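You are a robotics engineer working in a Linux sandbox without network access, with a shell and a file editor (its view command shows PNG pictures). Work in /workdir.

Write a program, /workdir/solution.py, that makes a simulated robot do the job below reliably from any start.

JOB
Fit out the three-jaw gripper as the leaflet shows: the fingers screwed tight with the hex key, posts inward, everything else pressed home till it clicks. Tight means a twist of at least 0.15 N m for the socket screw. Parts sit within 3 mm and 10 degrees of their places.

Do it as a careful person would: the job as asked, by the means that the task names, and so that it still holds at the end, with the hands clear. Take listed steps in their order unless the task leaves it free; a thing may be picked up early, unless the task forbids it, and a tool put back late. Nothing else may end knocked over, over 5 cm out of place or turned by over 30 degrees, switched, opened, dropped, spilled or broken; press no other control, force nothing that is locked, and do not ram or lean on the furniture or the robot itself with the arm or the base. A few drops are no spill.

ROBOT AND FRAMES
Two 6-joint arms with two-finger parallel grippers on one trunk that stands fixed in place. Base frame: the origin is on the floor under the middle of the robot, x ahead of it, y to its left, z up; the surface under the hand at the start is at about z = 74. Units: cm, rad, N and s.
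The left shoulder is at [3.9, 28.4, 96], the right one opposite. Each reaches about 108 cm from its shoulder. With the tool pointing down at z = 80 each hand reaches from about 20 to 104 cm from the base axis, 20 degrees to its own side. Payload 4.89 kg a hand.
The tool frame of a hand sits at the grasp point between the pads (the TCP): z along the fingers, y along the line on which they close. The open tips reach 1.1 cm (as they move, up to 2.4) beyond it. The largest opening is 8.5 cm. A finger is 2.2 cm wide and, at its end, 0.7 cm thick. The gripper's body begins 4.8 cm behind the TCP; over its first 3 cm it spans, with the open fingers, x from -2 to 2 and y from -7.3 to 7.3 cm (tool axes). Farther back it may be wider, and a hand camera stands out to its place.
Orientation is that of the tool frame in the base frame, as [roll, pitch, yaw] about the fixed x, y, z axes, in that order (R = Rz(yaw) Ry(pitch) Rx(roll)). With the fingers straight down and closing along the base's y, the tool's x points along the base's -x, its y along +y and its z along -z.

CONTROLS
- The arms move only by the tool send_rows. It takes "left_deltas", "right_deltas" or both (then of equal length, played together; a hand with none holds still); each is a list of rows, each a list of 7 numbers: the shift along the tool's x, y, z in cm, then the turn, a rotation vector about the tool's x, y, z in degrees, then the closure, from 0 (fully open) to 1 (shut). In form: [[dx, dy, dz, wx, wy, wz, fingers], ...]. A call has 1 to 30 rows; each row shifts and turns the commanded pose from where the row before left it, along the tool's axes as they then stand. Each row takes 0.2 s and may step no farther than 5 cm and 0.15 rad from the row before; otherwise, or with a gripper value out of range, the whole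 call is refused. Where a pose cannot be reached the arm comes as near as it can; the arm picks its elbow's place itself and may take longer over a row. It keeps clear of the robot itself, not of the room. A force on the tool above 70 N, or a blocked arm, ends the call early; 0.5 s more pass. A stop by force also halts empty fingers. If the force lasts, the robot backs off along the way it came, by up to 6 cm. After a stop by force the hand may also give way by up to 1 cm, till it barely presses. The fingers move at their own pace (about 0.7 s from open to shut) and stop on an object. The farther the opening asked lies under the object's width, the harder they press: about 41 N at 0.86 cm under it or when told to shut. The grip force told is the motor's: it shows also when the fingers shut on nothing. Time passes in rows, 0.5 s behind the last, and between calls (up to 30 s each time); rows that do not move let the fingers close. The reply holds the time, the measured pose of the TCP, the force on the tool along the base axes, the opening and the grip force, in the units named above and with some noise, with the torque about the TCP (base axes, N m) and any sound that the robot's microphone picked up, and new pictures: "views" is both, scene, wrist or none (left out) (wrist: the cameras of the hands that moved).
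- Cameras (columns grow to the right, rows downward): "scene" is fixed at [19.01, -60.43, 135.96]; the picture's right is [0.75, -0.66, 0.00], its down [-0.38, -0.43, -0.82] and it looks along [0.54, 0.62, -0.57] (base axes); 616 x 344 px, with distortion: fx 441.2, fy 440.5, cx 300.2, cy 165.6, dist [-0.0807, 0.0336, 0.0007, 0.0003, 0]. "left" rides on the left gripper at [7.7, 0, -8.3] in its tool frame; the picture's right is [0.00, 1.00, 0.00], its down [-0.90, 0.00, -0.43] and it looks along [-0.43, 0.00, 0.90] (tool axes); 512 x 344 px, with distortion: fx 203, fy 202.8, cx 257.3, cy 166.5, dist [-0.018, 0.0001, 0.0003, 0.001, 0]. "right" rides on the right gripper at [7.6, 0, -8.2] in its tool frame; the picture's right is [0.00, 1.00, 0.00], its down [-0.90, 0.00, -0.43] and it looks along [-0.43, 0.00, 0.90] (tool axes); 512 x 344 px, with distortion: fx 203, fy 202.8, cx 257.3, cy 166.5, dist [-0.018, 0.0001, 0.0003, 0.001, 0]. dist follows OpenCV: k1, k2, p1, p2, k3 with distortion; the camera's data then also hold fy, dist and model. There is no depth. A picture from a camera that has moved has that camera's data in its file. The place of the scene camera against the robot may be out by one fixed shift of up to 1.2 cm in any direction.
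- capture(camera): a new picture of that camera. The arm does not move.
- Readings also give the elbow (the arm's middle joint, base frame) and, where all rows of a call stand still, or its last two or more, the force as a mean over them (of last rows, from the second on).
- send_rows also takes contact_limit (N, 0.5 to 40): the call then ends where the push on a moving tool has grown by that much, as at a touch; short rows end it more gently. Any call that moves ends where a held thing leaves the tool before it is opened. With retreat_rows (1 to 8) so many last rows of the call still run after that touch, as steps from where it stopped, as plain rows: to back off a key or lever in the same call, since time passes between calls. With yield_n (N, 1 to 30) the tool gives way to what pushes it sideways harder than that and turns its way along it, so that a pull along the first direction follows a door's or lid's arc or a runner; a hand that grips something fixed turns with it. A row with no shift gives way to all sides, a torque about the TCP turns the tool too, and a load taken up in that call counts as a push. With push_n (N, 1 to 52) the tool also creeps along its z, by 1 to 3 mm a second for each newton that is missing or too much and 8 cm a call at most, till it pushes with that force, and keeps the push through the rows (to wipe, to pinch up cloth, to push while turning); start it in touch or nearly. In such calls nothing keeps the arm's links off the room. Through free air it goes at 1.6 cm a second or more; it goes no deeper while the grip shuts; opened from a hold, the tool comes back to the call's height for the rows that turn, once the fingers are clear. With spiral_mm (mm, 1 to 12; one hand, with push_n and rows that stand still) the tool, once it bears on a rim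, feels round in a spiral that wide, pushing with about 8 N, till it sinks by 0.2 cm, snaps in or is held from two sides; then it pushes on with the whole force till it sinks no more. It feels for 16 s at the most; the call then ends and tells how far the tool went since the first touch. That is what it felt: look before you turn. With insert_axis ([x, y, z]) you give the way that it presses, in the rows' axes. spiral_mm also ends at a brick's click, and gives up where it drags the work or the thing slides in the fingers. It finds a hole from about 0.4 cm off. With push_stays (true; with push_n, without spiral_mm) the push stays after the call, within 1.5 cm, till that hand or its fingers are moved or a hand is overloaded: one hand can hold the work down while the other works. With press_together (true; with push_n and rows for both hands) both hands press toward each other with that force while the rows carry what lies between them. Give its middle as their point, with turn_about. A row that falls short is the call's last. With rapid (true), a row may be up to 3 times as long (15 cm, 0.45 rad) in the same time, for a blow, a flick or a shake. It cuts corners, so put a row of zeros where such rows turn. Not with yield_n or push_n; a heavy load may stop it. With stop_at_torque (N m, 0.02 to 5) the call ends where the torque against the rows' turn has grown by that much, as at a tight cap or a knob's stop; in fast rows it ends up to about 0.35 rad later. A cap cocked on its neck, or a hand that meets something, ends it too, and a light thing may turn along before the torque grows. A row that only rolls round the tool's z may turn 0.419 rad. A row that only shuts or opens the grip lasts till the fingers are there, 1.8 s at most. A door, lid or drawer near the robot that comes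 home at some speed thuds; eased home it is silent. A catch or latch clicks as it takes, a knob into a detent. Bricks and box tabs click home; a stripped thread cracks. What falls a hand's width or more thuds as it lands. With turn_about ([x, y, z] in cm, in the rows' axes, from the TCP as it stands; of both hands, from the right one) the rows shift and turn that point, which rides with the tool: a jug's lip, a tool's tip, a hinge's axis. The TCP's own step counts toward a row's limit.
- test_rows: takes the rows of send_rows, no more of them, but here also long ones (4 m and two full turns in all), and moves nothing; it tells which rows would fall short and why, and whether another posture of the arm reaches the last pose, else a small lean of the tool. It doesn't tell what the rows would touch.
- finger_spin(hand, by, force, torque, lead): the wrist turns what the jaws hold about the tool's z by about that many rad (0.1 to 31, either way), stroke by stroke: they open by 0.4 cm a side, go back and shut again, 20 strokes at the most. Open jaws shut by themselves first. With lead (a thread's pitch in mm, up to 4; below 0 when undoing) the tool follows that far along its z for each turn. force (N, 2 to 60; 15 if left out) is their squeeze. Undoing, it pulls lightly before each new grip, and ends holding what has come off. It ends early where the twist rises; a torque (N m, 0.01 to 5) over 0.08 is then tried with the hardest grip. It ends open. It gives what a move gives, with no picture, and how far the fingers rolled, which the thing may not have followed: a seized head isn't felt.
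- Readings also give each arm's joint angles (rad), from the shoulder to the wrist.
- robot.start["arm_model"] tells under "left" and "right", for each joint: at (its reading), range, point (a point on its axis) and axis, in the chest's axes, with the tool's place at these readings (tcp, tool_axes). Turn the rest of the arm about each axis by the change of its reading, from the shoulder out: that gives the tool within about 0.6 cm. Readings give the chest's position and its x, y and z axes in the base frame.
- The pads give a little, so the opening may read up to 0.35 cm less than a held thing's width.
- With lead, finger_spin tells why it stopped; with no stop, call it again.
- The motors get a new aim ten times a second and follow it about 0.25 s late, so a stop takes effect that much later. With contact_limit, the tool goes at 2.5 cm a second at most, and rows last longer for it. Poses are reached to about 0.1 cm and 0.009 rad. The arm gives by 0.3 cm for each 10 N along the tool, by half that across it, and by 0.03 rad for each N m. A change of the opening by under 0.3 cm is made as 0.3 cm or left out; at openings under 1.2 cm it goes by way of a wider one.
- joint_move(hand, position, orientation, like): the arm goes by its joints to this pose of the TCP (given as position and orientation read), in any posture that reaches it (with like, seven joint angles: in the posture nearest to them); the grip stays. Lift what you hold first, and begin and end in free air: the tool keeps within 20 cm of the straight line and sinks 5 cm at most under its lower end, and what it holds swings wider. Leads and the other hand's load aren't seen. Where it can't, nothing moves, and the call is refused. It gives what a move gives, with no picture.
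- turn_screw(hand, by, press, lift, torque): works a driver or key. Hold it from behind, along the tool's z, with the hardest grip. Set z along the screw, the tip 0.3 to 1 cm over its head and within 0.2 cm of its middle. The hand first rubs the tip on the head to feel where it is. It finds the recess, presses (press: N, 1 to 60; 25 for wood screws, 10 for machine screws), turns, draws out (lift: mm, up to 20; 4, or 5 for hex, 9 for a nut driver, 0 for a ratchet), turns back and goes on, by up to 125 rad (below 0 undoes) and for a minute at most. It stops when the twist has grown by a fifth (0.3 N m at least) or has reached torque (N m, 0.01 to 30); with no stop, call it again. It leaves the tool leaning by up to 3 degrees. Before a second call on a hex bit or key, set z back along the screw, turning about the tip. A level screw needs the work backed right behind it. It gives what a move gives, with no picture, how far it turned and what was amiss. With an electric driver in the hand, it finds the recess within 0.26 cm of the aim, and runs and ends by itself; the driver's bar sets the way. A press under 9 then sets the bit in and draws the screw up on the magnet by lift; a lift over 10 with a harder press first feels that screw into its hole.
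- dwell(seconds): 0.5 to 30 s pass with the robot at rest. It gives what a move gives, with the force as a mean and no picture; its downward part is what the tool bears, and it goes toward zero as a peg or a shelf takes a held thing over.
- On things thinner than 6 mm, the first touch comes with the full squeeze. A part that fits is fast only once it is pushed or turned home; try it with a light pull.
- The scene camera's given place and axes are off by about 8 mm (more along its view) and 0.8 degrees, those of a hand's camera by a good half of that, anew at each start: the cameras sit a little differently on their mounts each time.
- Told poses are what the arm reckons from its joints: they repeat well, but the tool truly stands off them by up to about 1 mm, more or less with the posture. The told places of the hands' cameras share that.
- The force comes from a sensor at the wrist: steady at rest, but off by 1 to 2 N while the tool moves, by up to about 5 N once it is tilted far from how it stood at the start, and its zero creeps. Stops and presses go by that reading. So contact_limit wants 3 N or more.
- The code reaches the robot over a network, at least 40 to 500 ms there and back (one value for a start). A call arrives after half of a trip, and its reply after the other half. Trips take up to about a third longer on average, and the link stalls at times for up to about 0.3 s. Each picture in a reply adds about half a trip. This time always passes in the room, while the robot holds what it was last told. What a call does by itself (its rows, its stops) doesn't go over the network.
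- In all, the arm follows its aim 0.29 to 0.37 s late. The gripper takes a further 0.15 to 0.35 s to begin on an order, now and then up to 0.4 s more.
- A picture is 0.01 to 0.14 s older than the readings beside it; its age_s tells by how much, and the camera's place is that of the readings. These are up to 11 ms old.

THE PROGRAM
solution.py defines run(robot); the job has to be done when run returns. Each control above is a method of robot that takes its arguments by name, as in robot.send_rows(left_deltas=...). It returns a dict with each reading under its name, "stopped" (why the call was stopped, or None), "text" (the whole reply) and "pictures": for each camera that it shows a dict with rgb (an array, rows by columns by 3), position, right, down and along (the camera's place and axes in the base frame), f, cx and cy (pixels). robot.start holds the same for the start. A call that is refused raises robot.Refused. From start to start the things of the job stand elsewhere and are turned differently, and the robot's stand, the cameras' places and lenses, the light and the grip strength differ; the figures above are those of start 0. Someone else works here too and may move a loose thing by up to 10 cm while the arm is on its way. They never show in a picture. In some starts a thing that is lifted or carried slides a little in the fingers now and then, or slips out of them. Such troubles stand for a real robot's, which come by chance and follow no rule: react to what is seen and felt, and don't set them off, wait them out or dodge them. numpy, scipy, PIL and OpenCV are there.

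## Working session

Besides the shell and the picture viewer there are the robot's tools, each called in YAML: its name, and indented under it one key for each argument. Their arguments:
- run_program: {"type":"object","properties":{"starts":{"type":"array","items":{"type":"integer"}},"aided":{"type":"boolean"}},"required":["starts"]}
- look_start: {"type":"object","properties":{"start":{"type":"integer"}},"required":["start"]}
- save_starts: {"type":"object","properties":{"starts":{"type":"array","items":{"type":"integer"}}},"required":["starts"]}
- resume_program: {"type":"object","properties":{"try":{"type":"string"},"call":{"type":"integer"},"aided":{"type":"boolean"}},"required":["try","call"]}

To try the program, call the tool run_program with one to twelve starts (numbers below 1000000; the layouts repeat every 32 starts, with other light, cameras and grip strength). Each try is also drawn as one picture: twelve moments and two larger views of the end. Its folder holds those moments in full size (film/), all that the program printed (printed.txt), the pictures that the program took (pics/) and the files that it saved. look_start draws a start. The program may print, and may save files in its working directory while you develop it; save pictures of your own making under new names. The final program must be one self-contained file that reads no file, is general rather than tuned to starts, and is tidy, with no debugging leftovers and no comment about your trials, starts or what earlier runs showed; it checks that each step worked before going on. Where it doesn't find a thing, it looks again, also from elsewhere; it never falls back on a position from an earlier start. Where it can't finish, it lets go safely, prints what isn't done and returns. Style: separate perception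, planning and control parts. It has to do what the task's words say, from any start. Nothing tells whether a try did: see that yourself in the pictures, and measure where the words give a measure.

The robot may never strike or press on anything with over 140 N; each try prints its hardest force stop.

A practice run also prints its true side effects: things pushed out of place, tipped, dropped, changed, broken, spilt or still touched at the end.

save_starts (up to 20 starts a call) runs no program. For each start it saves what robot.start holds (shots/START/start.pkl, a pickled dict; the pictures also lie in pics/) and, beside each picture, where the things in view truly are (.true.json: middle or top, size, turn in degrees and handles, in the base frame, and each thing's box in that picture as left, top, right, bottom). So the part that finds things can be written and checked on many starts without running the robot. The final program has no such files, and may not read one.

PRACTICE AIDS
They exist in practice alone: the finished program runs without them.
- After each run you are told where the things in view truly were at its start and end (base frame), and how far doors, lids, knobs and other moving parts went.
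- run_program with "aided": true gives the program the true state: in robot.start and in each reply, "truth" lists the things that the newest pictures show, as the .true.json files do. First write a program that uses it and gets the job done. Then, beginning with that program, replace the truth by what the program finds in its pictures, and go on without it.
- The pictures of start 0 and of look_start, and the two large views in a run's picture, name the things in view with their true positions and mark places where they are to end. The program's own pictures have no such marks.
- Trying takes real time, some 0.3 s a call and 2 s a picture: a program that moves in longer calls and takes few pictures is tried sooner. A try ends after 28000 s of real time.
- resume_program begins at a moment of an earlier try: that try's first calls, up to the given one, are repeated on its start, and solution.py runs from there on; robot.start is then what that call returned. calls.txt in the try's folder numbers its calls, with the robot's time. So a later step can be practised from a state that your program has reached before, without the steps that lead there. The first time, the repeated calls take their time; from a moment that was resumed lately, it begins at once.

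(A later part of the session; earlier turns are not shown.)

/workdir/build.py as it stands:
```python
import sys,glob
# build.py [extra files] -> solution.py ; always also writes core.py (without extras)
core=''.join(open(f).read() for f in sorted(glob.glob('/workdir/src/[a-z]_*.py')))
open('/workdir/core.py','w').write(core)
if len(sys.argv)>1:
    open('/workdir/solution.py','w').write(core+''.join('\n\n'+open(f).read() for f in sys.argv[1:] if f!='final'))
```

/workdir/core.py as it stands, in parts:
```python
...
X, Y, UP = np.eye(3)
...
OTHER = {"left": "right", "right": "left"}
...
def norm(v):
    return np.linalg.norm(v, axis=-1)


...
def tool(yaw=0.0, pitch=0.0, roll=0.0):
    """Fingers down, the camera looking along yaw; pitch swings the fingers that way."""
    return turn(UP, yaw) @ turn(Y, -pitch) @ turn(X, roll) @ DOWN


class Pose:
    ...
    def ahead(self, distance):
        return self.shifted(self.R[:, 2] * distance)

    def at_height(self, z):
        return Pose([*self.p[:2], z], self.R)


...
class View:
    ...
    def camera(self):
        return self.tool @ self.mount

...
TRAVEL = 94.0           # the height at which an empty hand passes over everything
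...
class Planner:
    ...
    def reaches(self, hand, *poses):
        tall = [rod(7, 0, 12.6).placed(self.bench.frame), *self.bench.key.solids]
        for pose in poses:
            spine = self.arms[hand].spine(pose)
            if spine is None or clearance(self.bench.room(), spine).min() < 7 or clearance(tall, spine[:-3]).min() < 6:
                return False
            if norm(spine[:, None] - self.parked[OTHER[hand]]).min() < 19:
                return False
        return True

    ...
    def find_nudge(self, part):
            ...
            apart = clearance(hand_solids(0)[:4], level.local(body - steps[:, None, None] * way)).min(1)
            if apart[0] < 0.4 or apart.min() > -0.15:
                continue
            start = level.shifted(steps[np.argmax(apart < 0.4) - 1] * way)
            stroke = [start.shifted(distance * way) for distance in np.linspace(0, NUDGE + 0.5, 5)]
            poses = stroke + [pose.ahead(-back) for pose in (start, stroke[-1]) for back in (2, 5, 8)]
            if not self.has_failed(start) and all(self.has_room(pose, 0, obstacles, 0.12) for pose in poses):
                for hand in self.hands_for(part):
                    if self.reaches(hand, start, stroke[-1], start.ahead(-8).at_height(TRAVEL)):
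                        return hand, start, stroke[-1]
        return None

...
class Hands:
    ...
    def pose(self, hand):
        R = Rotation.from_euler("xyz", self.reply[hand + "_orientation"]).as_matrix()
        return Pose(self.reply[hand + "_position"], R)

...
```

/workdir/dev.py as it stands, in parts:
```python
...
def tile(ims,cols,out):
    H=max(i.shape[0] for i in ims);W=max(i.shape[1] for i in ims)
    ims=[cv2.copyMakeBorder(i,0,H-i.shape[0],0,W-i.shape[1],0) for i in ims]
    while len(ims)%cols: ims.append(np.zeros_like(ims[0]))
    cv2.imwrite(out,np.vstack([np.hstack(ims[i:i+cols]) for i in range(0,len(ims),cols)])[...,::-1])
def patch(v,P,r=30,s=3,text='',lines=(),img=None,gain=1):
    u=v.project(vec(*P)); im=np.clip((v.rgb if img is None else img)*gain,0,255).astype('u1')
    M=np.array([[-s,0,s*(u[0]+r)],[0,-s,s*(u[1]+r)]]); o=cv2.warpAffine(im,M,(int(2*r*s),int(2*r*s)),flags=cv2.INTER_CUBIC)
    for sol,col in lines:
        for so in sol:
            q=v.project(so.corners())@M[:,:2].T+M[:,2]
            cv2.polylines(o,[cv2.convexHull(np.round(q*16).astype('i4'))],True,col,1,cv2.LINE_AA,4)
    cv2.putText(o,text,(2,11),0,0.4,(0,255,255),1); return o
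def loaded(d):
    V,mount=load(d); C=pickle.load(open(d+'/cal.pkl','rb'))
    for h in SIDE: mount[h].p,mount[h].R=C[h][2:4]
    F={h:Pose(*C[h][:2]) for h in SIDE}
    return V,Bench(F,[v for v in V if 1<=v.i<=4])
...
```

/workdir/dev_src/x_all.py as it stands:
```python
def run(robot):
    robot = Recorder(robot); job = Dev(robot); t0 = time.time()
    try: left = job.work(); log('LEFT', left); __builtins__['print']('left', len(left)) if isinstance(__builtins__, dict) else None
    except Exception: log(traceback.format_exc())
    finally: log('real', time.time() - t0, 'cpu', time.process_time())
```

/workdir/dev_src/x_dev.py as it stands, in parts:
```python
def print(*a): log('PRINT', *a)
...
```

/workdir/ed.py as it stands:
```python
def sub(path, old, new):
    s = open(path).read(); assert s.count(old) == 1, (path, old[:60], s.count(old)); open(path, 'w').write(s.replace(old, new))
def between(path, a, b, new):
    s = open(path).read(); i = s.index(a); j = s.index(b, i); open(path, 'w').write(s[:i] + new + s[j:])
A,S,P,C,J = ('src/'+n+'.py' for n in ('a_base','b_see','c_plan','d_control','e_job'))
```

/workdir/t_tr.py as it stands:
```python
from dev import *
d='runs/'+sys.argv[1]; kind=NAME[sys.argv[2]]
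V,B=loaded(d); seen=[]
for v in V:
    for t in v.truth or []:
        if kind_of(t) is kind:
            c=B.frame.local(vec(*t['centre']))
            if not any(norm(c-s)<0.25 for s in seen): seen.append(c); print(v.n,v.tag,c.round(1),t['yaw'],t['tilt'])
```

```bash
cd /workdir; export OMP_NUM_THREADS=1 OPENBLAS_NUM_THREADS=1; cat > t_top.py <<'E'
from dev import *
ims=[]
for s in (27,36,8):
    V,B=loaded(f'runs/028_start{s}')
    S=[v for v in V if v.tag=='search']
    print(s,len(S),[(v.hand[0],round(v.tool.p[2])) for v in S])
    for v in [S[i] for i in (8,9,10,11,6)]:
        d=norm(v.camera.p-B.frame@(6*UP)); r=int(203*10/d)
        ims.append(cv2.resize(patch(v,B.frame@(6*UP),r,3,gain=1.3),(380,380)))
tile(ims,5,'o.png')
E
python3 t_top.py
```

```text
27 24 [('l', 95), ('r', 95), ('l', 95), ('r', 95), ('l', 95), ('r', 95), ('l', 95), ('r', 95), ('l', 91), ('l', 91), ('l', 91), ('l', 90), ('l', 95), ('r', 95), ('l', 95), ('r', 95), ('l', 95), ('r', 95), ('l', 95), ('r', 95), ('r', 89), ('r', 89), ('r', 89), ('r', 88)]
36 24 [('l', 95), ('r', 95), ('l', 95), ('r', 95), ('l', 95), ('r', 95), ('l', 95), ('r', 95), ('l', 90), ('l', 90), ('l', 90), ('l', 90), ('l', 95), ('r', 95), ('l', 95), ('r', 95), ('l', 95), ('r', 95), ('l', 95), ('r', 95), ('r', 88), ('r', 88), ('r', 88), ('r', 89)]
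8 24 [('l', 95), ('r', 95), ('l', 95), ('r', 95), ('l', 95), ('r', 95), ('l', 95), ('r', 95), ('l', 91), ('l', 91), ('l', 91), ('l', 90), ('l', 95), ('r', 95), ('l', 95), ('r', 95), ('l', 95), ('r', 95), ('l', 95), ('r', 95), ('r', 88), ('r', 89), ('r', 89), ('r', 89)]
```

View /workdir/o.png

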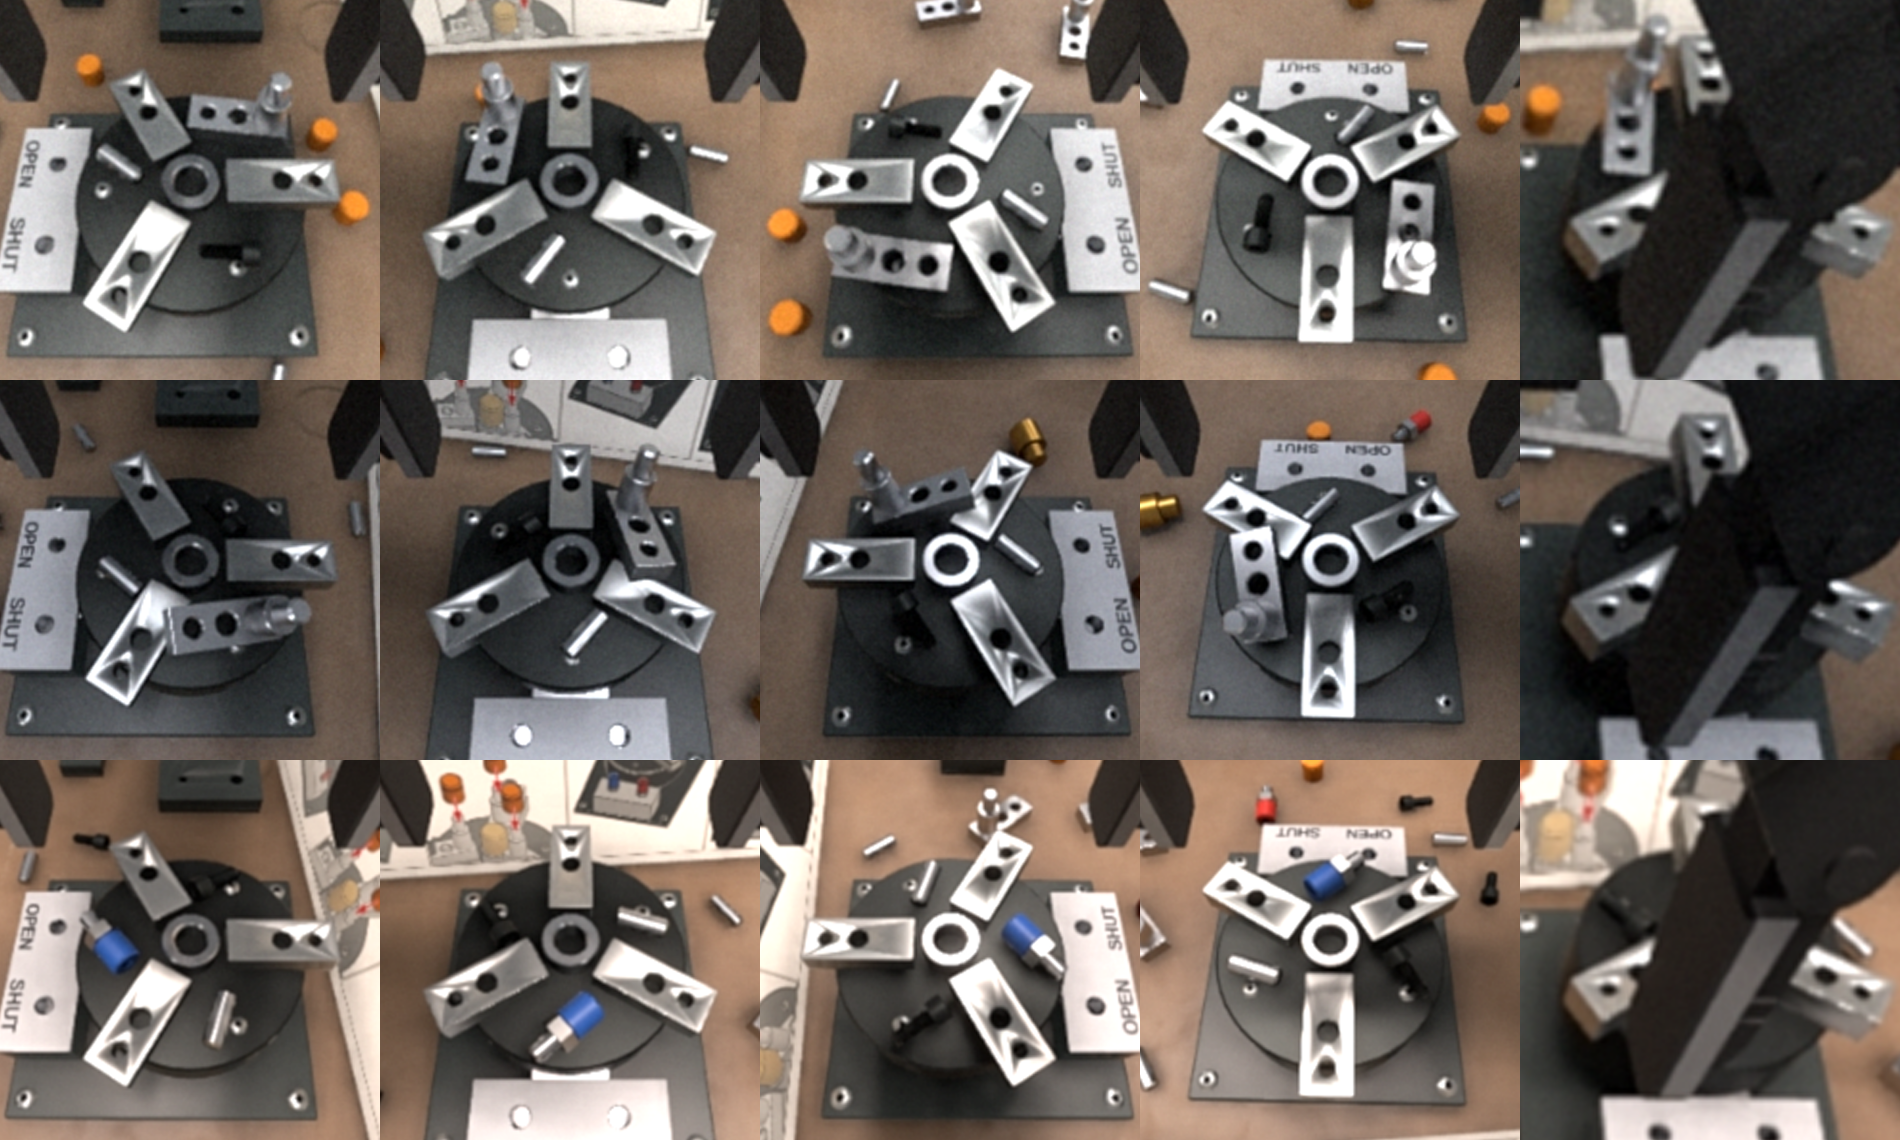

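```bash
cd /workdir; export OMP_NUM_THREADS=1 OPENBLAS_NUM_THREADS=1; python3 - <<'E'
from ed import *
sub(P,"""                    if self.reaches(hand, start, stroke[-1], start.ahead(-8).at_height(TRAVEL)):
                        return hand, start, stroke[-1]""","""                    if all(self.reaches(hand, pose, pose.ahead(-8).at_height(TRAVEL)) for pose in stroke[::4]):
                        return hand, start, stroke[-1]""")
sub(P,"self.parked[OTHER[hand]]).min() < 19","self.parked[OTHER[hand]]).min() < 20")
E
python3 build.py; cat t_det.py | head -40; python3 t_tr.py 027_start44 screw | tail -8; (time python3 t_plan.py $(seq 0 31)) 2>&1 | cut -c1-260 | grep -v "^$" | sed 's/ h\[.*meet \[[^]]*\] \[[^]]*\]//'
```

```text
from dev import *
from multiprocessing import Pool
WANT={KEY:1,BLUE:1,RED:1,PUSHER:1,PAD:3,FINGER:3,PIN:3,SCREW:3}
def tk(k): return KEY if k is LOOSE_KEY else k
def err(p,T):
    c=[t for t in T if kind_of(t) is tk(p.kind)]
    if not c: return vec(9,9,9),0,{'tilt':-1}
    t=min(c,key=lambda t:norm(vec(*t['centre'])-p.pose.p))
    e=p.pose.p-t['centre']; d=tilt_of(p.axis)-t['tilt']
    if p.kind is PIN: d=min(abs(d),abs(180-tilt_of(p.axis)-t['tilt']))
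    return e,d,t
def groups(V):
    """survey sets: (views, first?)"""
    out=[]; b=[v for v in V if v.tag=='bearings']
    if b: out.append((b,True))
    cur=[]
    for v in V:
        if v.tag=='search': cur.append(v)
        elif cur: out.append((cur,False)); cur=[]
    if cur: out.append((cur,False))
    return out
def one(a):
    d,mode=a; out=[]
    V,B=loaded(d)
    for views,first in groups(V):
        if first!=(mode[0]=='f'): continue
        B.disturbed=mode!='first'; T=truths(views); B.mounted=[]
        for k,pls in PLACES.items():
            for pl in pls:
                if any(kind_of(t) is k and norm(B.frame@pl.p-t['centre'])<1 for t in T): B.mounted.append(Part(k,B.frame@pl))
        want={k:n-sum(p.kind is k for p in B.mounted) for k,n in WANT.items()}; want[LOOSE_KEY]=int(B.disturbed)
        t1=time.time(); P=find_parts([Look(v,B) for v in views],B,want)
        out.append(f"{d[5:]} #{views[0].n} {time.time()-t1:.0f}s {len(P)}/{sum(want.values())-B.disturbed} "+' '.join(f'{p.kind.name[:3]}{p.quality*100:.0f}{"" if p.usable else "*"}' for p in P))
        for p in P:
            e,dt,t=err(p,T)
            if p.kind is FINGER and p.usable and abs(wrap(heading(p.pose.R[:,0])-t.get('yaw',0)))>12: out.append(f'      YAW {heading(p.pose.R[:,0]):.0f} true {t.get("yaw")}')
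            if norm(e)>0.3 or abs(dt)>12: out.append(f"      {p.kind.name} {p.posture} {B.frame.local(p.pose.p).round(1)} q{p.quality:.2f} {e.round(2)} tilt {tilt_of(p.axis):.0f} true {t['tilt']}")
        for t in T:
            k=kind_of(t); c=vec(*t['centre'])
            if k and c[2]>73 and not any(tk(p.kind) is k and norm(p.pose.p-c)<1.2 for p in P+B.mounted): out.append(f"      MISSED {t['name']} {B.frame.local(c).round(1)} tilt {t['tilt']}")
0  [-1.7 38.8  0.5] 108.0 81
0  [10.3 -5.2  0.5] 124.0 81
0  [ 6.7 -3.   1.3] 100.0 81
34 search [ 3.7 -4.7  1.3] 2.0 81
352 sight screw [ 6.1 -0.   8.7] 117.0 0
362 sight screw [-17.9  -3.1   0.5] -74.0 81
388 sight screw [-3.1  5.3  8.7] -150.0 0
395 search [ 3.4 -4.4  1.3] 2.0 81
0 [72. -3.] 4s early pin@[-7.8  7.4] lean0 w2.7+1.6 | early pin@[-14.4   0.3] lean0 w1.0+3.1
1 [62. -3.] 2s blu@[-4 11] reloc l lean0 w1.6+2.2 | scr@[ 9 25] reloc l lean0 w1.3+1.5
2 [48.  2.] 3s early pus@[-12.2   5.7] lean0 w3.4+1.6 | early pin@[ 9.4 -4.3] lean0 w1.0+3.1 | early scr@[4.2 9. ] lean0 w1.3+0.5
3 [58.  2.] 3s fin@[ -6 -12] reloc r lean36 w2.0+1.6
4 [52. -3.] 4s early pin@[7.1 6.4] lean0 w1.0+2.2 | pin@[-21  32] reloc l lean12 w1.0+1.6
5 [62.  7.] 2s scr@[15 24] reloc l lean1 w2.9+1.7
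6 [52.  2.] 6s early scr@[-0.1  7.9] lean12 w2.9+1.7 | early scr@[-8.4 -6.5] lean1 w2.9+1.2
7 [48.  2.] 3s early pin@[-2.3  8.5] lean14 w1.0+1.7
8 [58. -3.] 3s early pin@[ 4.2 -9. ] lean8 w1.0+1.7 | pin@[15 29] reloc l lean0 w2.7+1.6 | pad@[-10 -22] reloc r lean0 w1.8+1.6
9 [48. -3.] 3s early scr@[-8.9 -6.8] lean0 w1.3+1.5 | red@[ 8 19] reloc l lean0 w3.6+1.6
10 [52.  2.] 3s early scr@[3.5 8.7] lean16 w1.3+1.4
11 [48. -3.] 3s scr@[13 -2] reloc r lean0 w1.3+2.0
12 [62. -3.] 6s early red@[-1.5 10.2] lean0 w3.6+1.6 | early scr@[ 6.7 -3.1] lean14 w1.3+1.9 | scr@[10 -5] reloc r lean0 w1.3+1.5
13 [48. -3.] 4s early red@[-1.6 10.5] lean0 w3.6+1.6 | early scr@[-13.7   6.7] lean0 w1.3+2.0 | pin@[ 9 25] reloc l lean0 w1.0+1.6
14 [58. -3.] 6s scr@[11  2] reloc r lean12 w1.3+2.1 | pad@[ 19 -25] reloc r lean24 w1.8+1.6
15 [52.  2.] 6s early scr@[2.4 7.4] lean15 w2.9+1.8 | pin@[-21  30] reloc l lean12 w1.0+2.2
16 [52.  2.] 6s early scr@[ 7.7 -2.5] lean14 w1.3+1.2 | red@[-6 26] reloc l lean0 w1.6+2.2 | fin@[ -5 -17] reloc r lean36 w2.0+1.6
17 [68.  2.] 5s early pus@[9.  2.5] lean0 w2.4+1.0 | early red@[-3.9 10.3] lean0 w3.6+1.6 | scr@[ -6 -13] reloc r lean1 w2.9+1.7
18 [78. 12.] 4s pus@[ 9 -1] reloc l lean0 w2.4+1.6 | pin@[ 8 12] reloc l lean0 w1.0+1.6 | fin@[  7 -30] reloc r lean0 w2.0+1.6 | scr@[7 6] reloc l lean0 w0.8+1.6 | scr@[11  5] reloc l lean0 w1.3+1.5
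19 [52. -3.] 6s early red@[2.  8.8] lean12 w1.6+2.7 | pin@[-4 20] reloc l lean0 w1.0+2.8 | scr@[-6 12] reloc l lean1 w2.9+1.7
20 [52.  2.] 4s early pin@[ 1.3 -8.6] lean24 w1.0+2.9 | early scr@[ 9.4 -2.4] lean0 w1.3+1.1 | fin@[-15  -3] reloc r lean8 w2.0+1.7
21 [52.  2.] 5s early scr@[ 1.3 -8.2] lean24 w0.8+1.0 | blu@[-21  -3] reloc r lean0 w1.6+2.2
22 [48.  2.] 3s early pin@[ 9.6 -1.3] lean0 w1.0+1.6
23 [58.  2.] 3s early pin@[-14.7   2.6] lean0 w2.7+1.6
24 [72. -3.] 3s pin@[-6 12] reloc l lean0 w1.0+2.5
25 [52. -3.] 3s early scr@[-0.7 10.4] lean0 w1.3+1.5 | scr@[17 26] reloc l lean1 w2.9+1.7
26 [62. -3.] 4s early pin@[ 0.4 11. ] lean0 w2.7+1.6 | fin@[10  5] reloc l lean0 w5.2+1.6 | scr@[19 31] reloc l lean0 w1.3+2.1
27 [52. -3.] 5s early pin@[ 4.8 -8.6] lean8 w1.0+1.7 | early pin@[-14.7   6.1] lean0 w2.7+1.6 | early pad@[10.3  0.6] lean0 w1.8+1.6 | scr@[ 8 29] reloc l lean1 w2.9+1.7
28 [48. -3.] 4s early pus@[ 1.8 10.1] lean0 w2.4+2.9 | fin@[ -2 -14] reloc r lean8 w2.0+1.7 | scr@[10 -5] reloc r lean0 w1.3+1.5 | scr@[-23  19] BADWAY6
29 [48.  2.] 4s early scr@[2.3 7.5] lean14 w2.9+1.6 | red@[-6 28] reloc l lean0 w3.6+1.6
30 [52. -3.] 5s early pin@[8.7 0.1] lean24 w1.0+1.0 | pin@[11  8] reloc l lean0 w1.0+1.6 | fin@[-20 -32] reloc r lean12 w2.0+1.6
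31 [52. -3.] 2s scr@[ 5 11] reloc l lean0 w1.3+1.5
real	1m4.450s
user	2m4.958s
sys	0m2.249s
```

```bash
cd /workdir; rm -rf src_v4; cp -r src src_v4; python3 build.py dev_src/x_rec.py dev_src/x_dev.py dev_src/x_all.py; python3 -c "import ast;ast.parse(open('solution.py').read())"
```

```text
(no output)
```

run_program:
  starts: [76,81,82,83,86,87,88,89,90,92,94,95]
  aided: true

```text
start 76: the program ran to its end; ended at 1839 s after 742 calls; force stops 0; side effects: none; picture: runs/029_start76/film.png
truly, at the start (base frame, cm): gripper finger middle [49.7, -18.4, 76.3], turned 162.0 degrees; gripper finger middle [43.4, -1.5, 76.3], turned -55.0 degrees; gripper finger middle [45.8, -26.3, 76.3], turned 133.0 degrees; brass pusher middle [47.6, -7.5, 75.2], turned 165.0 degrees; blue air coupling middle [52.0, 9.3, 74.8], turned -14.0 degrees; red air coupling middle [61.0, 7.2, 74.8], turned -157.0 degrees; dowel pin middle [71.6, 20.2, 74.5], turned -177.0 degrees; dowel pin middle [67.4, -16.7, 74.5], turned -170.0 degrees; dowel pin middle [73.0, 2.9, 74.5], turned 80.0 degrees; socket screw middle [60.7, 35.8, 74.5], turned 108.0 degrees; socket screw middle [72.8, -8.2, 74.5], turned 124.0 degrees; socket screw middle [69.2, -6.1, 75.3], turned 100.0 degrees; orange finger pad middle [52.9, -30.0, 74.9], turned 80.0 degrees; orange finger pad middle [67.6, 8.6, 74.9], turned 3.0 degrees; orange finger pad middle [52.7, -36.2, 74.9], turned 0.0 degrees; tee-handle hex key middle [65.2, -38.9, 79.5], turned -32.0 degrees
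truly, at the end (base frame, cm): gripper finger middle [60.3, 0.9, 83.7], turned 120.0 degrees; gripper finger middle [67.1, -3.0, 83.7], turned -1.0 degrees; gripper finger middle [60.3, -6.9, 83.7], turned -119.0 degrees; brass pusher middle [62.5, -3.0, 81.9], turned 89.0 degrees; blue air coupling middle [54.6, -0.6, 78.6], turned 75.0 degrees; red air coupling middle [54.6, -5.4, 78.6], turned 116.0 degrees; dowel pin middle [60.3, 0.9, 81.3], turned -138.0 degrees; dowel pin middle [60.3, -6.9, 81.3], turned 29.0 degrees; socket screw middle [59.5, 2.3, 81.9], turned 49.0 degrees; socket screw middle [59.5, -8.3, 81.9], turned 168.0 degrees; socket screw middle [68.6, -3.0, 81.9], turned -128.0 degrees; orange finger pad middle [61.1, -0.5, 85.6], turned 112.0 degrees; orange finger pad middle [65.5, -2.9, 85.6], turned 28.0 degrees; orange finger pad middle [61.1, -5.5, 85.6], turned 35.0 degrees; tee-handle hex key middle [65.1, -38.8, 79.5], turned -31.0 degrees; key holder middle [65.2, -38.9, 76.2], turned -122.0 degrees
left 0

start 81: the program ran to its end; ended at 1475 s after 548 calls; force stops 0; side effects: none; picture: runs/029_start81/film.png
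truly, at the start (base frame, cm): gripper finger middle [70.8, -12.6, 76.3], turned -56.0 degrees; gripper finger middle [48.6, -14.7, 76.3], turned -77.0 degrees; gripper finger middle [49.2, -0.6, 76.3], turned -138.0 degrees; brass pusher middle [76.5, 4.4, 75.2], turned -156.0 degrees; blue air coupling middle [82.2, 29.1, 74.8], turned -47.0 degrees; red air coupling middle [63.6, 12.2, 74.8], turned 10.0 degrees; dowel pin middle [57.8, 14.8, 74.5], turned 6.0 degrees; dowel pin middle [51.5, 19.1, 74.5], turned 153.0 degrees; dowel pin middle [76.2, -13.6, 74.5], turned 33.0 degrees; socket screw middle [76.4, 34.1, 74.5], turned 20.0 degrees; socket screw middle [78.5, -1.5, 74.5], turned -55.0 degrees; socket screw middle [61.5, -10.9, 74.5], turned -26.0 degrees; orange finger pad middle [68.5, -28.5, 74.9], turned 71.0 degrees; orange finger pad middle [52.2, 6.6, 74.9], turned -105.0 degrees; orange finger pad middle [70.7, -22.6, 74.9], turned 50.0 degrees; tee-handle hex key middle [67.0, -34.9, 79.5], turned 18.0 degrees
truly, at the end (base frame, cm): gripper finger middle [65.3, 5.9, 83.7], turned 120.0 degrees; gripper finger middle [65.3, -1.9, 83.7], turned -120.0 degrees; gripper finger middle [72.1, 2.0, 83.7], turned 0.0 degrees; brass pusher middle [67.5, 2.0, 81.9], turned 134.0 degrees; blue air coupling middle [59.6, 4.4, 78.6], turned 75.0 degrees; red air coupling middle [59.6, -0.4, 78.6], turned 126.0 degrees; dowel pin middle [65.3, 5.9, 81.3], turned 121.0 degrees; dowel pin middle [65.3, -1.9, 81.3], turned -125.0 degrees; socket screw middle [64.5, 7.3, 81.9], turned 167.0 degrees; socket screw middle [64.5, -3.3, 81.9], turned -42.0 degrees; socket screw middle [73.6, 2.0, 81.9], turned -104.0 degrees; orange finger pad middle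 [66.1, -0.5, 85.6], turned 165.0 degrees; orange finger pad middle [70.5, 2.0, 85.6], turned -101.0 degrees; orange finger pad middle [66.1, 4.5, 85.6], turned 65.0 degrees; tee-handle hex key middle [66.9, -34.9, 79.5], turned 19.0 degrees; coupling holder middle [58.0, 25.8, 74.6], turned -90.0 degrees
left 0

start 82: the program ran to its end; ended at 1462 s after 578 calls; force stops 1, the hardest at 70 N; side effects: none; picture: runs/029_start82/film.png
truly, at the start (base frame, cm): gripper finger middle [79.9, -0.9, 76.3], turned 24.0 degrees; gripper finger middle [84.9, -18.1, 76.3], turned -47.0 degrees; gripper finger middle [72.2, -2.0, 76.3], turned 161.0 degrees; brass pusher middle [86.9, 11.3, 75.2], turned -32.0 degrees; blue air coupling middle [90.6, 39.0, 74.8], turned -152.0 degrees; red air coupling middle [68.4, 50.3, 74.8], turned 49.0 degrees; dowel pin middle [61.5, 3.0, 74.5], turned 68.0 degrees; dowel pin middle [85.9, 24.2, 74.5], turned 98.0 degrees; dowel pin middle [70.8, 23.0, 74.5], turned -54.0 degrees; socket screw middle [84.7, 18.0, 75.1], turned 77.0 degrees; socket screw middle [88.7, 17.5, 74.5], turned 158.0 degrees; socket screw middle [57.5, 28.5, 74.5], turned -154.0 degrees; orange finger pad middle [57.7, -15.2, 74.9], turned 108.0 degrees; orange finger pad middle [63.6, 9.1, 74.9], turned -180.0 degrees; orange finger pad middle [71.9, -9.8, 74.9], turned -28.0 degrees; tee-handle hex key middle [62.6, -22.2, 79.5], turned -4.0 degrees
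truly, at the end (base frame, cm): gripper finger middle [82.0, 12.0, 83.7], turned 0.0 degrees; gripper finger middle [75.3, 8.2, 83.7], turned -120.0 degrees; gripper finger middle [75.3, 15.9, 83.7], turned 120.0 degrees; brass pusher middle [77.5, 12.0, 81.9], turned -57.0 degrees; blue air coupling middle [69.6, 14.4, 78.6], turned 79.0 degrees; red air coupling middle [69.6, 9.6, 78.6], turned 136.0 degrees; dowel pin middle [75.3, 15.9, 81.3], turned -118.0 degrees; dowel pin middle [75.3, 8.1, 81.3], turned 130.0 degrees; socket screw middle [83.6, 12.0, 81.9], turned 170.0 degrees; socket screw middle [74.4, 17.3, 81.9], turned -132.0 degrees; socket screw middle [74.4, 6.7, 81.9], turned 125.0 degrees; orange finger pad middle [76.1, 9.5, 85.6], turned 170.0 degrees; orange finger pad middle [76.1, 14.5, 85.6], turned -176.0 degrees; orange finger pad middle [80.4, 12.0, 85.6], turned -12.0 degrees; coupling holder middle [68.0, 35.8, 74.6], turned -90.0 degrees; tee-handle hex key middle [62.5, -22.2, 79.5], turned -3.0 degrees
left 0

start 83: the program ran to its end; ended at 1474 s after 610 calls; force stops 0; side effects: none; picture: runs/029_start83/film.png
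truly, at the start (base frame, cm): gripper finger middle [34.1, -21.2, 76.3], turned 41.0 degrees; gripper finger middle [56.9, -18.4, 76.3], turned 82.0 degrees; gripper finger middle [50.9, -31.3, 76.3], turned -64.0 degrees; brass pusher middle [38.7, -11.5, 75.2], turned 94.0 degrees; blue air coupling middle [37.8, 11.5, 74.8], turned 13.0 degrees; red air coupling middle [54.5, 5.8, 75.1], turned 137.0 degrees; dowel pin middle [33.4, 24.7, 74.5], turned 61.0 degrees; dowel pin middle [38.7, 5.6, 74.5], turned -19.0 degrees; dowel pin middle [48.3, 17.4, 74.5], turned 135.0 degrees; socket screw middle [49.9, 29.8, 74.5], turned 74.0 degrees; socket screw middle [46.1, 8.5, 74.5], turned -162.0 degrees; socket screw middle [64.0, 25.5, 74.5], turned -74.0 degrees; orange finger pad middle [30.2, -9.7, 74.9], turned 83.0 degrees; orange finger pad middle [60.6, 5.4, 74.9], turned -73.0 degrees; orange finger pad middle [45.9, -17.3, 74.9], turned 152.0 degrees; tee-handle hex key middle [43.0, -26.6, 79.5], turned 34.0 degrees
truly, at the end (base frame, cm): gripper finger middle [50.3, 0.9, 83.7], turned 119.0 degrees; gripper finger middle [57.0, -3.0, 83.7], turned 0.0 degrees; gripper finger middle [50.3, -6.9, 83.7], turned -120.0 degrees; brass pusher middle [52.5, -3.0, 81.9], turned -122.0 degrees; blue air coupling middle [44.6, -0.6, 78.6], turned 79.0 degrees; red air coupling middle [44.6, -5.4, 78.6], turned 123.0 degrees; dowel pin middle [50.2, 0.9, 81.3], turned 106.0 degrees; dowel pin middle [57.0, -3.0, 81.3], turned -41.0 degrees; dowel pin middle [50.3, -6.9, 81.3], turned 110.0 degrees; socket screw middle [49.5, 2.3, 81.9], turned -165.0 degrees; socket screw middle [49.5, -8.3, 81.9], turned 167.0 degrees; socket screw middle [58.6, -3.0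, 81.9], turned 80.0 degrees; orange finger pad middle [51.1, -5.5, 85.6], turned 75.0 degrees; orange finger pad middle [51.1, -0.5, 85.6], turned 32.0 degrees; tee-handle hex key middle [43.0, -26.6, 79.5], turned 34.0 degrees; coupling holder middle [43.0, 20.8, 74.6], turned -90.0 degrees
left 0

start 86: the program ran to its end; ended at 1644 s after 589 calls; force stops 0; side effects: none; picture: runs/029_start86/film.png
truly, at the start (base frame, cm): gripper finger middle [44.5, -15.3, 76.3], turned 65.0 degrees; gripper finger middle [27.5, -2.5, 76.3], turned -159.0 degrees; gripper finger middle [44.1, -31.3, 76.3], turned 87.0 degrees; brass pusher middle [56.6, 6.8, 75.2], turned 7.0 degrees; blue air coupling middle [39.8, 13.9, 74.8], turned -176.0 degrees; red air coupling middle [37.3, 35.0, 74.8], turned -29.0 degrees; dowel pin middle [34.5, 14.4, 74.5], turned 88.0 degrees; dowel pin middle [31.0, 28.9, 74.5], turned 179.0 degrees; dowel pin middle [57.1, 0.7, 74.5], turned 146.0 degrees; socket screw middle [26.0, 10.4, 74.5], turned 127.0 degrees; socket screw middle [57.1, 18.1, 74.5], turned 9.0 degrees; socket screw middle [31.3, 8.0, 74.5], turned 61.0 degrees; orange finger pad middle [50.7, -23.0, 74.9], turned 168.0 degrees; orange finger pad middle [31.4, -14.9, 74.9], turned 32.0 degrees; orange finger pad middle [53.0, -18.1, 74.9], turned 148.0 degrees; screw holder middle [49.0, 23.5, 74.8], turned -90.0 degrees
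truly, at the end (base frame, cm): gripper finger middle [45.3, 5.9, 83.7], turned 117.0 degrees; gripper finger middle [52.0, 2.0, 83.7], turned -2.0 degrees; gripper finger middle [45.2, -2.0, 83.7], turned -120.0 degrees; brass pusher middle [47.5, 2.0, 81.9], turned 121.0 degrees; blue air coupling middle [39.6, 4.4, 78.6], turned 56.0 degrees; red air coupling middle [39.6, -0.4, 78.6], turned 121.0 degrees; socket screw middle [44.5, 7.3, 81.9], turned 179.0 degrees; socket screw middle [44.5, -3.3, 81.9], turned 134.0 degrees; orange finger pad middle [50.4, 2.1, 85.6], turned -174.0 degrees; orange finger pad middle [46.0, -0.6, 85.6], turned 40.0 degrees; orange finger pad middle [46.0, 4.5, 85.6], turned 175.0 degrees; tee-handle hex key middle [35.0, -35.0, 79.5], turned 16.0 degrees; screw holder middle [49.0, 23.5, 74.8], turned -90.0 degrees; key holder middle [34.9, -34.9, 76.2], turned -74.0 degrees; coupling holder middle [38.0, 25.8, 74.6], turned -90.0 degrees; stores carton middle [78.9, 32.8, 77.9], turned -87.0 degrees
left 0

start 87: the program ran to its end; ended at 1878 s after 765 calls; force stops 0; side effects: none; picture: runs/029_start87/film.png
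truly, at the start (base frame, cm): gripper finger middle [72.0, -36.0, 76.3], turned -69.0 degrees; gripper finger middle [71.4, -24.7, 76.3], turned -141.0 degrees; gripper finger middle [51.2, -20.7, 76.3], turned 134.0 degrees; brass pusher middle [66.7, 17.1, 75.2], turned -178.0 degrees; blue air coupling middle [37.4, 13.4, 74.8], turned 21.0 degrees; red air coupling middle [51.4, 34.7, 74.8], turned -134.0 degrees; dowel pin middle [55.9, 34.0, 74.5], turned 121.0 degrees; dowel pin middle [66.6, 11.1, 74.5], turned -75.0 degrees; dowel pin middle [42.8, 4.6, 74.5], turned 100.0 degrees; socket screw middle [68.4, 27.2, 74.5], turned 174.0 degrees; socket screw middle [62.1, 36.1, 74.5], turned 154.0 degrees; socket screw middle [35.0, 26.9, 74.5], turned -109.0 degrees; orange finger pad middle [48.4, 16.4, 74.9], turned -143.0 degrees; orange finger pad middle [58.6, -16.0, 74.9], turned -82.0 degrees; orange finger pad middle [63.4, -9.8, 74.9], turned -163.0 degrees; tee-handle hex key middle [56.7, -29.8, 79.5], turned 17.0 degrees
truly, at the end (base frame, cm): gripper finger middle [62.0, 2.0, 83.7], turned 0.0 degrees; gripper finger middle [55.2, 5.9, 83.7], turned 120.0 degrees; gripper finger middle [55.3, -2.0, 83.7], turned -120.0 degrees; brass pusher middle [57.5, 2.0, 81.9], turned 119.0 degrees; blue air coupling middle [49.6, 4.4, 78.6], turned 91.0 degrees; red air coupling middle [49.6, -0.4, 78.6], turned 120.0 degrees; dowel pin middle [55.2, 5.9, 81.3], turned 117.0 degrees; dowel pin middle [55.3, -1.9, 81.4], turned 5.0 degrees; socket screw middle [63.6, 2.0, 81.9], turned 67.0 degrees; socket screw middle [54.5, -3.3, 81.9], turned 120.0 degrees; socket screw middle [54.5, 7.3, 81.9], turned 169.0 degrees; orange finger pad middle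 [60.4, 2.0, 85.6], turned -153.0 degrees; orange finger pad middle [56.1, -0.6, 85.6], turned -65.0 degrees; orange finger pad middle [56.0, 4.5, 85.6], turned -143.0 degrees; tee-handle hex key middle [56.6, -29.8, 79.5], turned 17.0 degrees; coupling holder middle [48.0, 25.8, 74.6], turned -90.0 degrees
left 0

start 88: the program ran to its end; ended at 2071 s after 724 calls; force stops 0; side effects: none; picture: runs/029_start88/film.png
truly, at the start (base frame, cm): gripper finger middle [79.9, -16.0, 76.3], turned -127.0 degrees; gripper finger middle [62.0, -17.8, 76.3], turned -66.0 degrees; gripper finger middle [55.7, -12.6, 76.3], turned 57.0 degrees; brass pusher middle [62.0, 35.9, 75.2], turned 90.0 degrees; blue air coupling middle [52.6, -4.8, 74.8], turned 22.0 degrees; red air coupling middle [81.2, 14.0, 74.8], turned -102.0 degrees; dowel pin middle [83.1, 5.0, 74.5], turned -128.0 degrees; dowel pin middle [66.7, 8.8, 74.5], turned -4.0 degrees; dowel pin middle [51.2, 7.8, 74.5], turned 51.0 degrees; socket screw middle [76.1, 32.4, 74.5], turned 157.0 degrees; socket screw middle [77.8, 28.8, 74.5], turned 70.0 degrees; socket screw middle [50.2, 16.2, 74.5], turned -91.0 degrees; orange finger pad middle [68.3, -14.0, 74.9], turned 157.0 degrees; orange finger pad middle [57.4, 1.9, 74.9], turned -153.0 degrees; orange finger pad middle [58.4, -5.7, 74.9], turned -100.0 degrees; tee-handle hex key middle [66.1, -28.9, 79.5], turned -31.0 degrees
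truly, at the end (base frame, cm): gripper finger middle [76.9, -3.0, 83.7], turned 0.0 degrees; gripper finger middle [70.3, 0.9, 83.7], turned 120.0 degrees; gripper finger middle [70.2, -6.8, 83.7], turned -120.0 degrees; brass pusher middle [72.5, -3.0, 81.9], turned 105.0 degrees; blue air coupling middle [64.6, -0.6, 78.6], turned -120.0 degrees; red air coupling middle [64.6, -5.4, 78.6], turned -10.0 degrees; dowel pin middle [70.3, -6.9, 81.3], turned 95.0 degrees; dowel pin middle [70.3, 0.9, 81.3], turned 117.0 degrees; socket screw middle [69.5, -8.3, 81.9], turned -161.0 degrees; socket screw middle [69.4, 2.3, 81.9], turned 32.0 degrees; socket screw middle [78.6, -3.0, 81.9], turned 78.0 degrees; orange finger pad middle [75.3, -3.0, 85.6], turned 128.0 degrees; orange finger pad middle [71.1, -0.5, 85.6], turned -146.0 degrees; orange finger pad middle [71.0, -5.4, 85.6], turned -90.0 degrees; tee-handle hex key middle [65.9, -29.6, 79.5], turned -30.0 degrees; coupling holder middle [63.0, 20.8, 74.6], turned -90.0 degrees
left 0

start 89: the program ran to its end; ended at 1507 s after 591 calls; force stops 0; side effects: none; picture: runs/029_start89/film.png
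truly, at the start (base frame, cm): gripper finger middle [36.9, 6.0, 76.3], turned 141.0 degrees; gripper finger middle [61.6, -21.0, 76.3], turned -91.0 degrees; gripper finger middle [61.4, -27.5, 76.3], turned -24.0 degrees; brass pusher middle [36.2, 32.9, 75.2], turned -72.0 degrees; blue air coupling middle [32.0, 16.1, 74.8], turned -37.0 degrees; red air coupling middle [53.0, 29.3, 74.8], turned 109.0 degrees; dowel pin middle [62.1, 32.8, 74.5], turned 172.0 degrees; dowel pin middle [63.0, 3.5, 74.5], turned 70.0 degrees; dowel pin middle [62.4, 8.4, 74.5], turned 139.0 degrees; socket screw middle [69.2, 22.7, 74.5], turned 43.0 degrees; socket screw middle [51.8, 7.4, 74.5], turned -58.0 degrees; socket screw middle [53.6, 34.8, 74.5], turned -10.0 degrees; orange finger pad middle [31.5, -29.1, 74.9], turned -103.0 degrees; orange finger pad middle [54.1, -41.5, 74.9], turned -48.0 degrees; orange finger pad middle [39.1, -27.9, 74.9], turned 35.0 degrees; tee-handle hex key middle [49.0, -25.4, 79.5], turned -3.0 degrees
truly, at the end (base frame, cm): gripper finger middle [50.2, -6.9, 83.7], turned -120.0 degrees; gripper finger middle [57.1, -3.0, 83.7], turned 1.0 degrees; gripper finger middle [50.3, 0.9, 83.7], turned 121.0 degrees; brass pusher middle [52.5, -3.0, 81.9], turned 120.0 degrees; blue air coupling middle [44.6, -0.6, 78.6], turned 93.0 degrees; red air coupling middle [44.6, -5.4, 78.6], turned 123.0 degrees; dowel pin middle [57.0, -3.0, 81.4], turned -77.0 degrees; dowel pin middle [50.3, 0.9, 81.4], turned 116.0 degrees; dowel pin middle [50.3, -6.9, 81.3], turned 121.0 degrees; socket screw middle [49.5, -8.3, 81.9], turned 133.0 degrees; socket screw middle [58.6, -3.0, 81.9], turned -103.0 degrees; socket screw middle [49.5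, 2.3, 81.9], turned -161.0 degrees; orange finger pad middle [51.0, -5.5, 85.6], turned -84.0 degrees; orange finger pad middle [51.1, -0.5, 85.6], turned -14.0 degrees; orange finger pad middle [55.5, -3.0, 85.6], turned 50.0 degrees; tee-handle hex key middle [49.0, -25.3, 79.5], turned -3.0 degrees
left 0

start 90: the program ran to its end; ended at 1747 s after 707 calls; force stops 1, the hardest at 70 N; side effects: none; picture: runs/029_start90/film.png
truly, at the start (base frame, cm): gripper finger middle [52.7, -27.7, 76.3], turned 176.0 degrees; gripper finger middle [72.8, 1.6, 76.3], turned -95.0 degrees; gripper finger middle [42.3, -1.5, 76.3], turned -137.0 degrees; brass pusher middle [72.6, 24.4, 75.2], turned 44.0 degrees; blue air coupling middle [56.3, 8.9, 74.8], turned 153.0 degrees; red air coupling middle [59.8, 34.9, 74.8], turned -161.0 degrees; dowel pin middle [49.5, 9.2, 74.5], turned -100.0 degrees; dowel pin middle [71.7, 16.8, 74.5], turned 133.0 degrees; dowel pin middle [62.9, 8.0, 74.5], turned -21.0 degrees; socket screw middle [42.4, 12.1, 74.5], turned 151.0 degrees; socket screw middle [81.7, 27.6, 74.5], turned 134.0 degrees; socket screw middle [46.7, 32.2, 74.5], turned 133.0 degrees; orange finger pad middle [65.6, -21.5, 74.9], turned -104.0 degrees; orange finger pad middle [62.5, -17.3, 74.9], turned 149.0 degrees; orange finger pad middle [79.5, -31.6, 74.9], turned -2.0 degrees; coupling holder middle [53.0, 20.8, 74.6], turned -90.0 degrees
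truly, at the end (base frame, cm): gripper finger middle [60.3, 0.9, 83.7], turned 120.0 degrees; gripper finger middle [60.3, -6.9, 83.7], turned -120.0 degrees; gripper finger middle [67.0, -2.9, 83.7], turned 0.0 degrees; brass pusher middle [62.5, -3.0, 81.9], turned 129.0 degrees; blue air coupling middle [54.6, -0.6, 78.6], turned 58.0 degrees; red air coupling middle [54.6, -5.4, 78.6], turned 137.0 degrees; socket screw middle [68.6, -3.0, 81.9], turned 105.0 degrees; socket screw middle [59.5, -8.3, 81.9], turned 16.0 degrees; socket screw middle [59.5, 2.3, 81.9], turned 16.0 degrees; orange finger pad middle [65.4, -2.9, 85.6], turned -83.0 degrees; orange finger pad middle [61.1, -0.5, 85.6], turned 165.0 degrees; orange finger pad middle [61.1, -5.5, 85.6], turned -29.0 degrees; tee-handle hex key middle [67.4, -41.9, 79.5], turned 5.0 degrees; coupling holder middle [53.0, 20.8, 74.6], turned -90.0 degrees; key holder middle [67.5, -41.9, 76.2], turned -85.0 degrees; screw holder middle [64.0, 18.5, 74.8], turned -90.0 degrees
left 0

start 92: the program ran to its end; ended at 1432 s after 600 calls; force stops 0; side effects: none; picture: runs/029_start92/film.png
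truly, at the start (base frame, cm): gripper finger middle [56.8, 8.4, 76.3], turned 179.0 degrees; gripper finger middle [45.2, -16.5, 76.3], turned -1.0 degrees; gripper finger middle [35.3, -15.3, 76.3], turned -48.0 degrees; brass pusher middle [49.3, 7.1, 75.2], turned -47.0 degrees; blue air coupling middle [32.0, 8.5, 74.8], turned -92.0 degrees; red air coupling middle [53.5, 28.7, 74.8], turned -165.0 degrees; dowel pin middle [40.1, 10.5, 74.5], turned 123.0 degrees; dowel pin middle [60.1, 31.2, 74.5], turned -52.0 degrees; dowel pin middle [44.7, 36.0, 74.5], turned 23.0 degrees; socket screw middle [36.8, 30.2, 74.5], turned -134.0 degrees; socket screw middle [57.8, -7.8, 74.5], turned 138.0 degrees; socket screw middle [24.6, 16.0, 74.5], turned 172.0 degrees; orange finger pad middle [33.7, -1.2, 74.9], turned 164.0 degrees; orange finger pad middle [31.3, -7.6, 74.9], turned 169.0 degrees; orange finger pad middle [49.6, -21.4, 74.9], turned -144.0 degrees; stores carton middle [79.2, 44.0, 78.9], turned -88.0 degrees
truly, at the end (base frame, cm): gripper finger middle [52.0, -3.0, 83.7], turned 0.0 degrees; gripper finger middle [45.2, -6.9, 83.7], turned -119.0 degrees; gripper finger middle [45.3, 0.8, 83.7], turned 119.0 degrees; brass pusher middle [47.5, -3.0, 81.9], turned -85.0 degrees; blue air coupling middle [39.6, -0.6, 78.6], turned 85.0 degrees; red air coupling middle [39.6, -5.4, 78.6], turned 121.0 degrees; dowel pin middle [52.0, -3.0, 81.3], turned 117.0 degrees; dowel pin middle [45.2, -6.9, 81.3], turned -56.0 degrees; dowel pin middle [45.3, 0.9, 81.4], turned 119.0 degrees; socket screw middle [44.5, 2.3, 81.9], turned 168.0 degrees; socket screw middle [44.5, -8.3, 81.9], turned 165.0 degrees; socket screw middle [53.6, -3.0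, 81.9], turned 71.0 degrees; orange finger pad middle [46.1, -0.5, 85.6], turned -173.0 degrees; orange finger pad middle [50.4, -3.0, 85.6], turned 170.0 degrees; orange finger pad middle [46.0, -5.5, 85.6], turned -119.0 degrees; tee-handle hex key middle [53.7, -33.6, 79.5], turned 11.0 degrees
left 0

start 94: the program ran to its end; ended at 1698 s after 634 calls; force stops 0; side effects: none; picture: runs/029_start94/film.png
truly, at the start (base frame, cm): gripper finger middle [52.6, -17.2, 76.3], turned 137.0 degrees; gripper finger middle [56.5, -28.3, 76.3], turned 29.0 degrees; gripper finger middle [32.5, -35.4, 76.3], turned 7.0 degrees; brass pusher middle [43.3, -20.2, 75.2], turned -101.0 degrees; blue air coupling middle [36.0, 19.2, 74.8], turned -122.0 degrees; red air coupling middle [62.7, 10.6, 74.8], turned 136.0 degrees; dowel pin middle [35.2, 26.1, 74.5], turned 36.0 degrees; dowel pin middle [61.2, -2.9, 74.5], turned 144.0 degrees; dowel pin middle [63.7, 4.6, 74.5], turned 173.0 degrees; socket screw middle [60.8, 29.2, 74.5], turned 66.0 degrees; socket screw middle [43.7, 10.3, 74.5], turned 127.0 degrees; socket screw middle [35.6, 13.4, 74.5], turned -159.0 degrees; orange finger pad middle [29.9, -17.0, 74.9], turned -160.0 degrees; orange finger pad middle [52.4, 8.0, 74.9], turned -51.0 degrees; orange finger pad middle [40.4, -26.6, 74.9], turned -17.0 degrees; stores carton middle [84.9, -34.7, 78.4], turned -95.0 degrees
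truly, at the end (base frame, cm): gripper finger middle [50.2, 0.9, 83.7], turned 120.0 degrees; gripper finger middle [57.0, -3.0, 83.7], turned -1.0 degrees; gripper finger middle [50.2, -6.9, 83.7], turned -120.0 degrees; brass pusher middle [52.5, -3.0, 81.9], turned -120.0 degrees; blue air coupling middle [44.6, -0.6, 78.6], turned 55.0 degrees; red air coupling middle [44.6, -5.4, 78.6], turned 107.0 degrees; dowel pin middle [50.2, 0.9, 81.4], turned 126.0 degrees; dowel pin middle [57.0, -3.0, 81.3], turned -154.0 degrees; dowel pin middle [50.2, -6.9, 81.3], turned -51.0 degrees; socket screw middle [49.4, 2.3, 81.9], turned -163.0 degrees; socket screw middle [58.6, -3.0, 81.9], turned 90.0 degrees; socket screw middle [49.5, -8.3, 81.9], turned 138.0 degrees; orange finger pad middle [51.0, -0.5, 85.6], turned -157.0 degrees; orange finger pad middle [55.4, -3.0, 85.6], turned -8.0 degrees; orange finger pad middle [51.0, -5.5, 85.6], turned -4.0 degrees; tee-handle hex key middle [48.2, -28.3, 79.5], turned -18.0 degrees
left 0

start 95: the program ran to its end; ended at 1502 s after 567 calls; force stops 0; side effects: none; picture: runs/029_start95/film.png
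truly, at the start (base frame, cm): gripper finger middle [52.0, -18.6, 76.3], turned 143.0 degrees; gripper finger middle [61.7, -30.1, 76.3], turned 125.0 degrees; gripper finger middle [56.1, -40.1, 76.3], turned 133.0 degrees; brass pusher middle [64.6, 31.2, 75.2], turned -170.0 degrees; blue air coupling middle [38.0, -9.5, 74.8], turned -102.0 degrees; red air coupling middle [53.2, 35.1, 74.8], turned -50.0 degrees; dowel pin middle [47.3, 30.2, 74.5], turned 145.0 degrees; dowel pin middle [40.2, 9.9, 74.5], turned 80.0 degrees; dowel pin middle [37.3, 16.6, 74.5], turned 44.0 degrees; socket screw middle [61.7, 23.8, 74.5], turned -170.0 degrees; socket screw middle [57.6, 7.7, 74.5], turned -125.0 degrees; socket screw middle [42.0, 28.1, 74.5], turned -174.0 degrees; orange finger pad middle [57.3, -17.7, 74.9], turned 3.0 degrees; orange finger pad middle [33.7, -0.9, 74.9], turned -66.0 degrees; orange finger pad middle [46.6, -20.1, 74.9], turned -92.0 degrees; screw holder middle [54.0, 18.5, 74.8], turned -90.0 degrees
truly, at the end (base frame, cm): gripper finger middle [50.3, -6.9, 83.7], turned -121.0 degrees; gripper finger middle [57.0, -3.1, 83.7], turned 0.0 degrees; gripper finger middle [50.3, 0.9, 83.7], turned 120.0 degrees; brass pusher middle [52.5, -3.0, 81.9], turned 58.0 degrees; blue air coupling middle [44.6, -0.6, 78.6], turned -119.0 degrees; red air coupling middle [44.6, -5.4, 78.6], turned 120.0 degrees; dowel pin middle [57.0, -3.0, 81.4], turned 121.0 degrees; dowel pin middle [50.3, 0.9, 81.3], turned 123.0 degrees; socket screw middle [58.6, -3.0, 81.9], turned 108.0 degrees; socket screw middle [49.5, 2.3, 81.9], turned -164.0 degrees; socket screw middle [49.5, -8.3, 81.9], turned 103.0 degrees; orange finger pad middle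 [51.1, -0.5, 85.6], turned 15.0 degrees; orange finger pad middle [51.1, -5.5, 85.6], turned -90.0 degrees; orange finger pad middle [55.4, -3.1, 85.6], turned -69.0 degrees; tee-handle hex key middle [44.8, -41.4, 79.5], turned -40.0 degrees; key holder middle [44.7, -41.2, 76.2], turned -130.0 degrees
left 0
```

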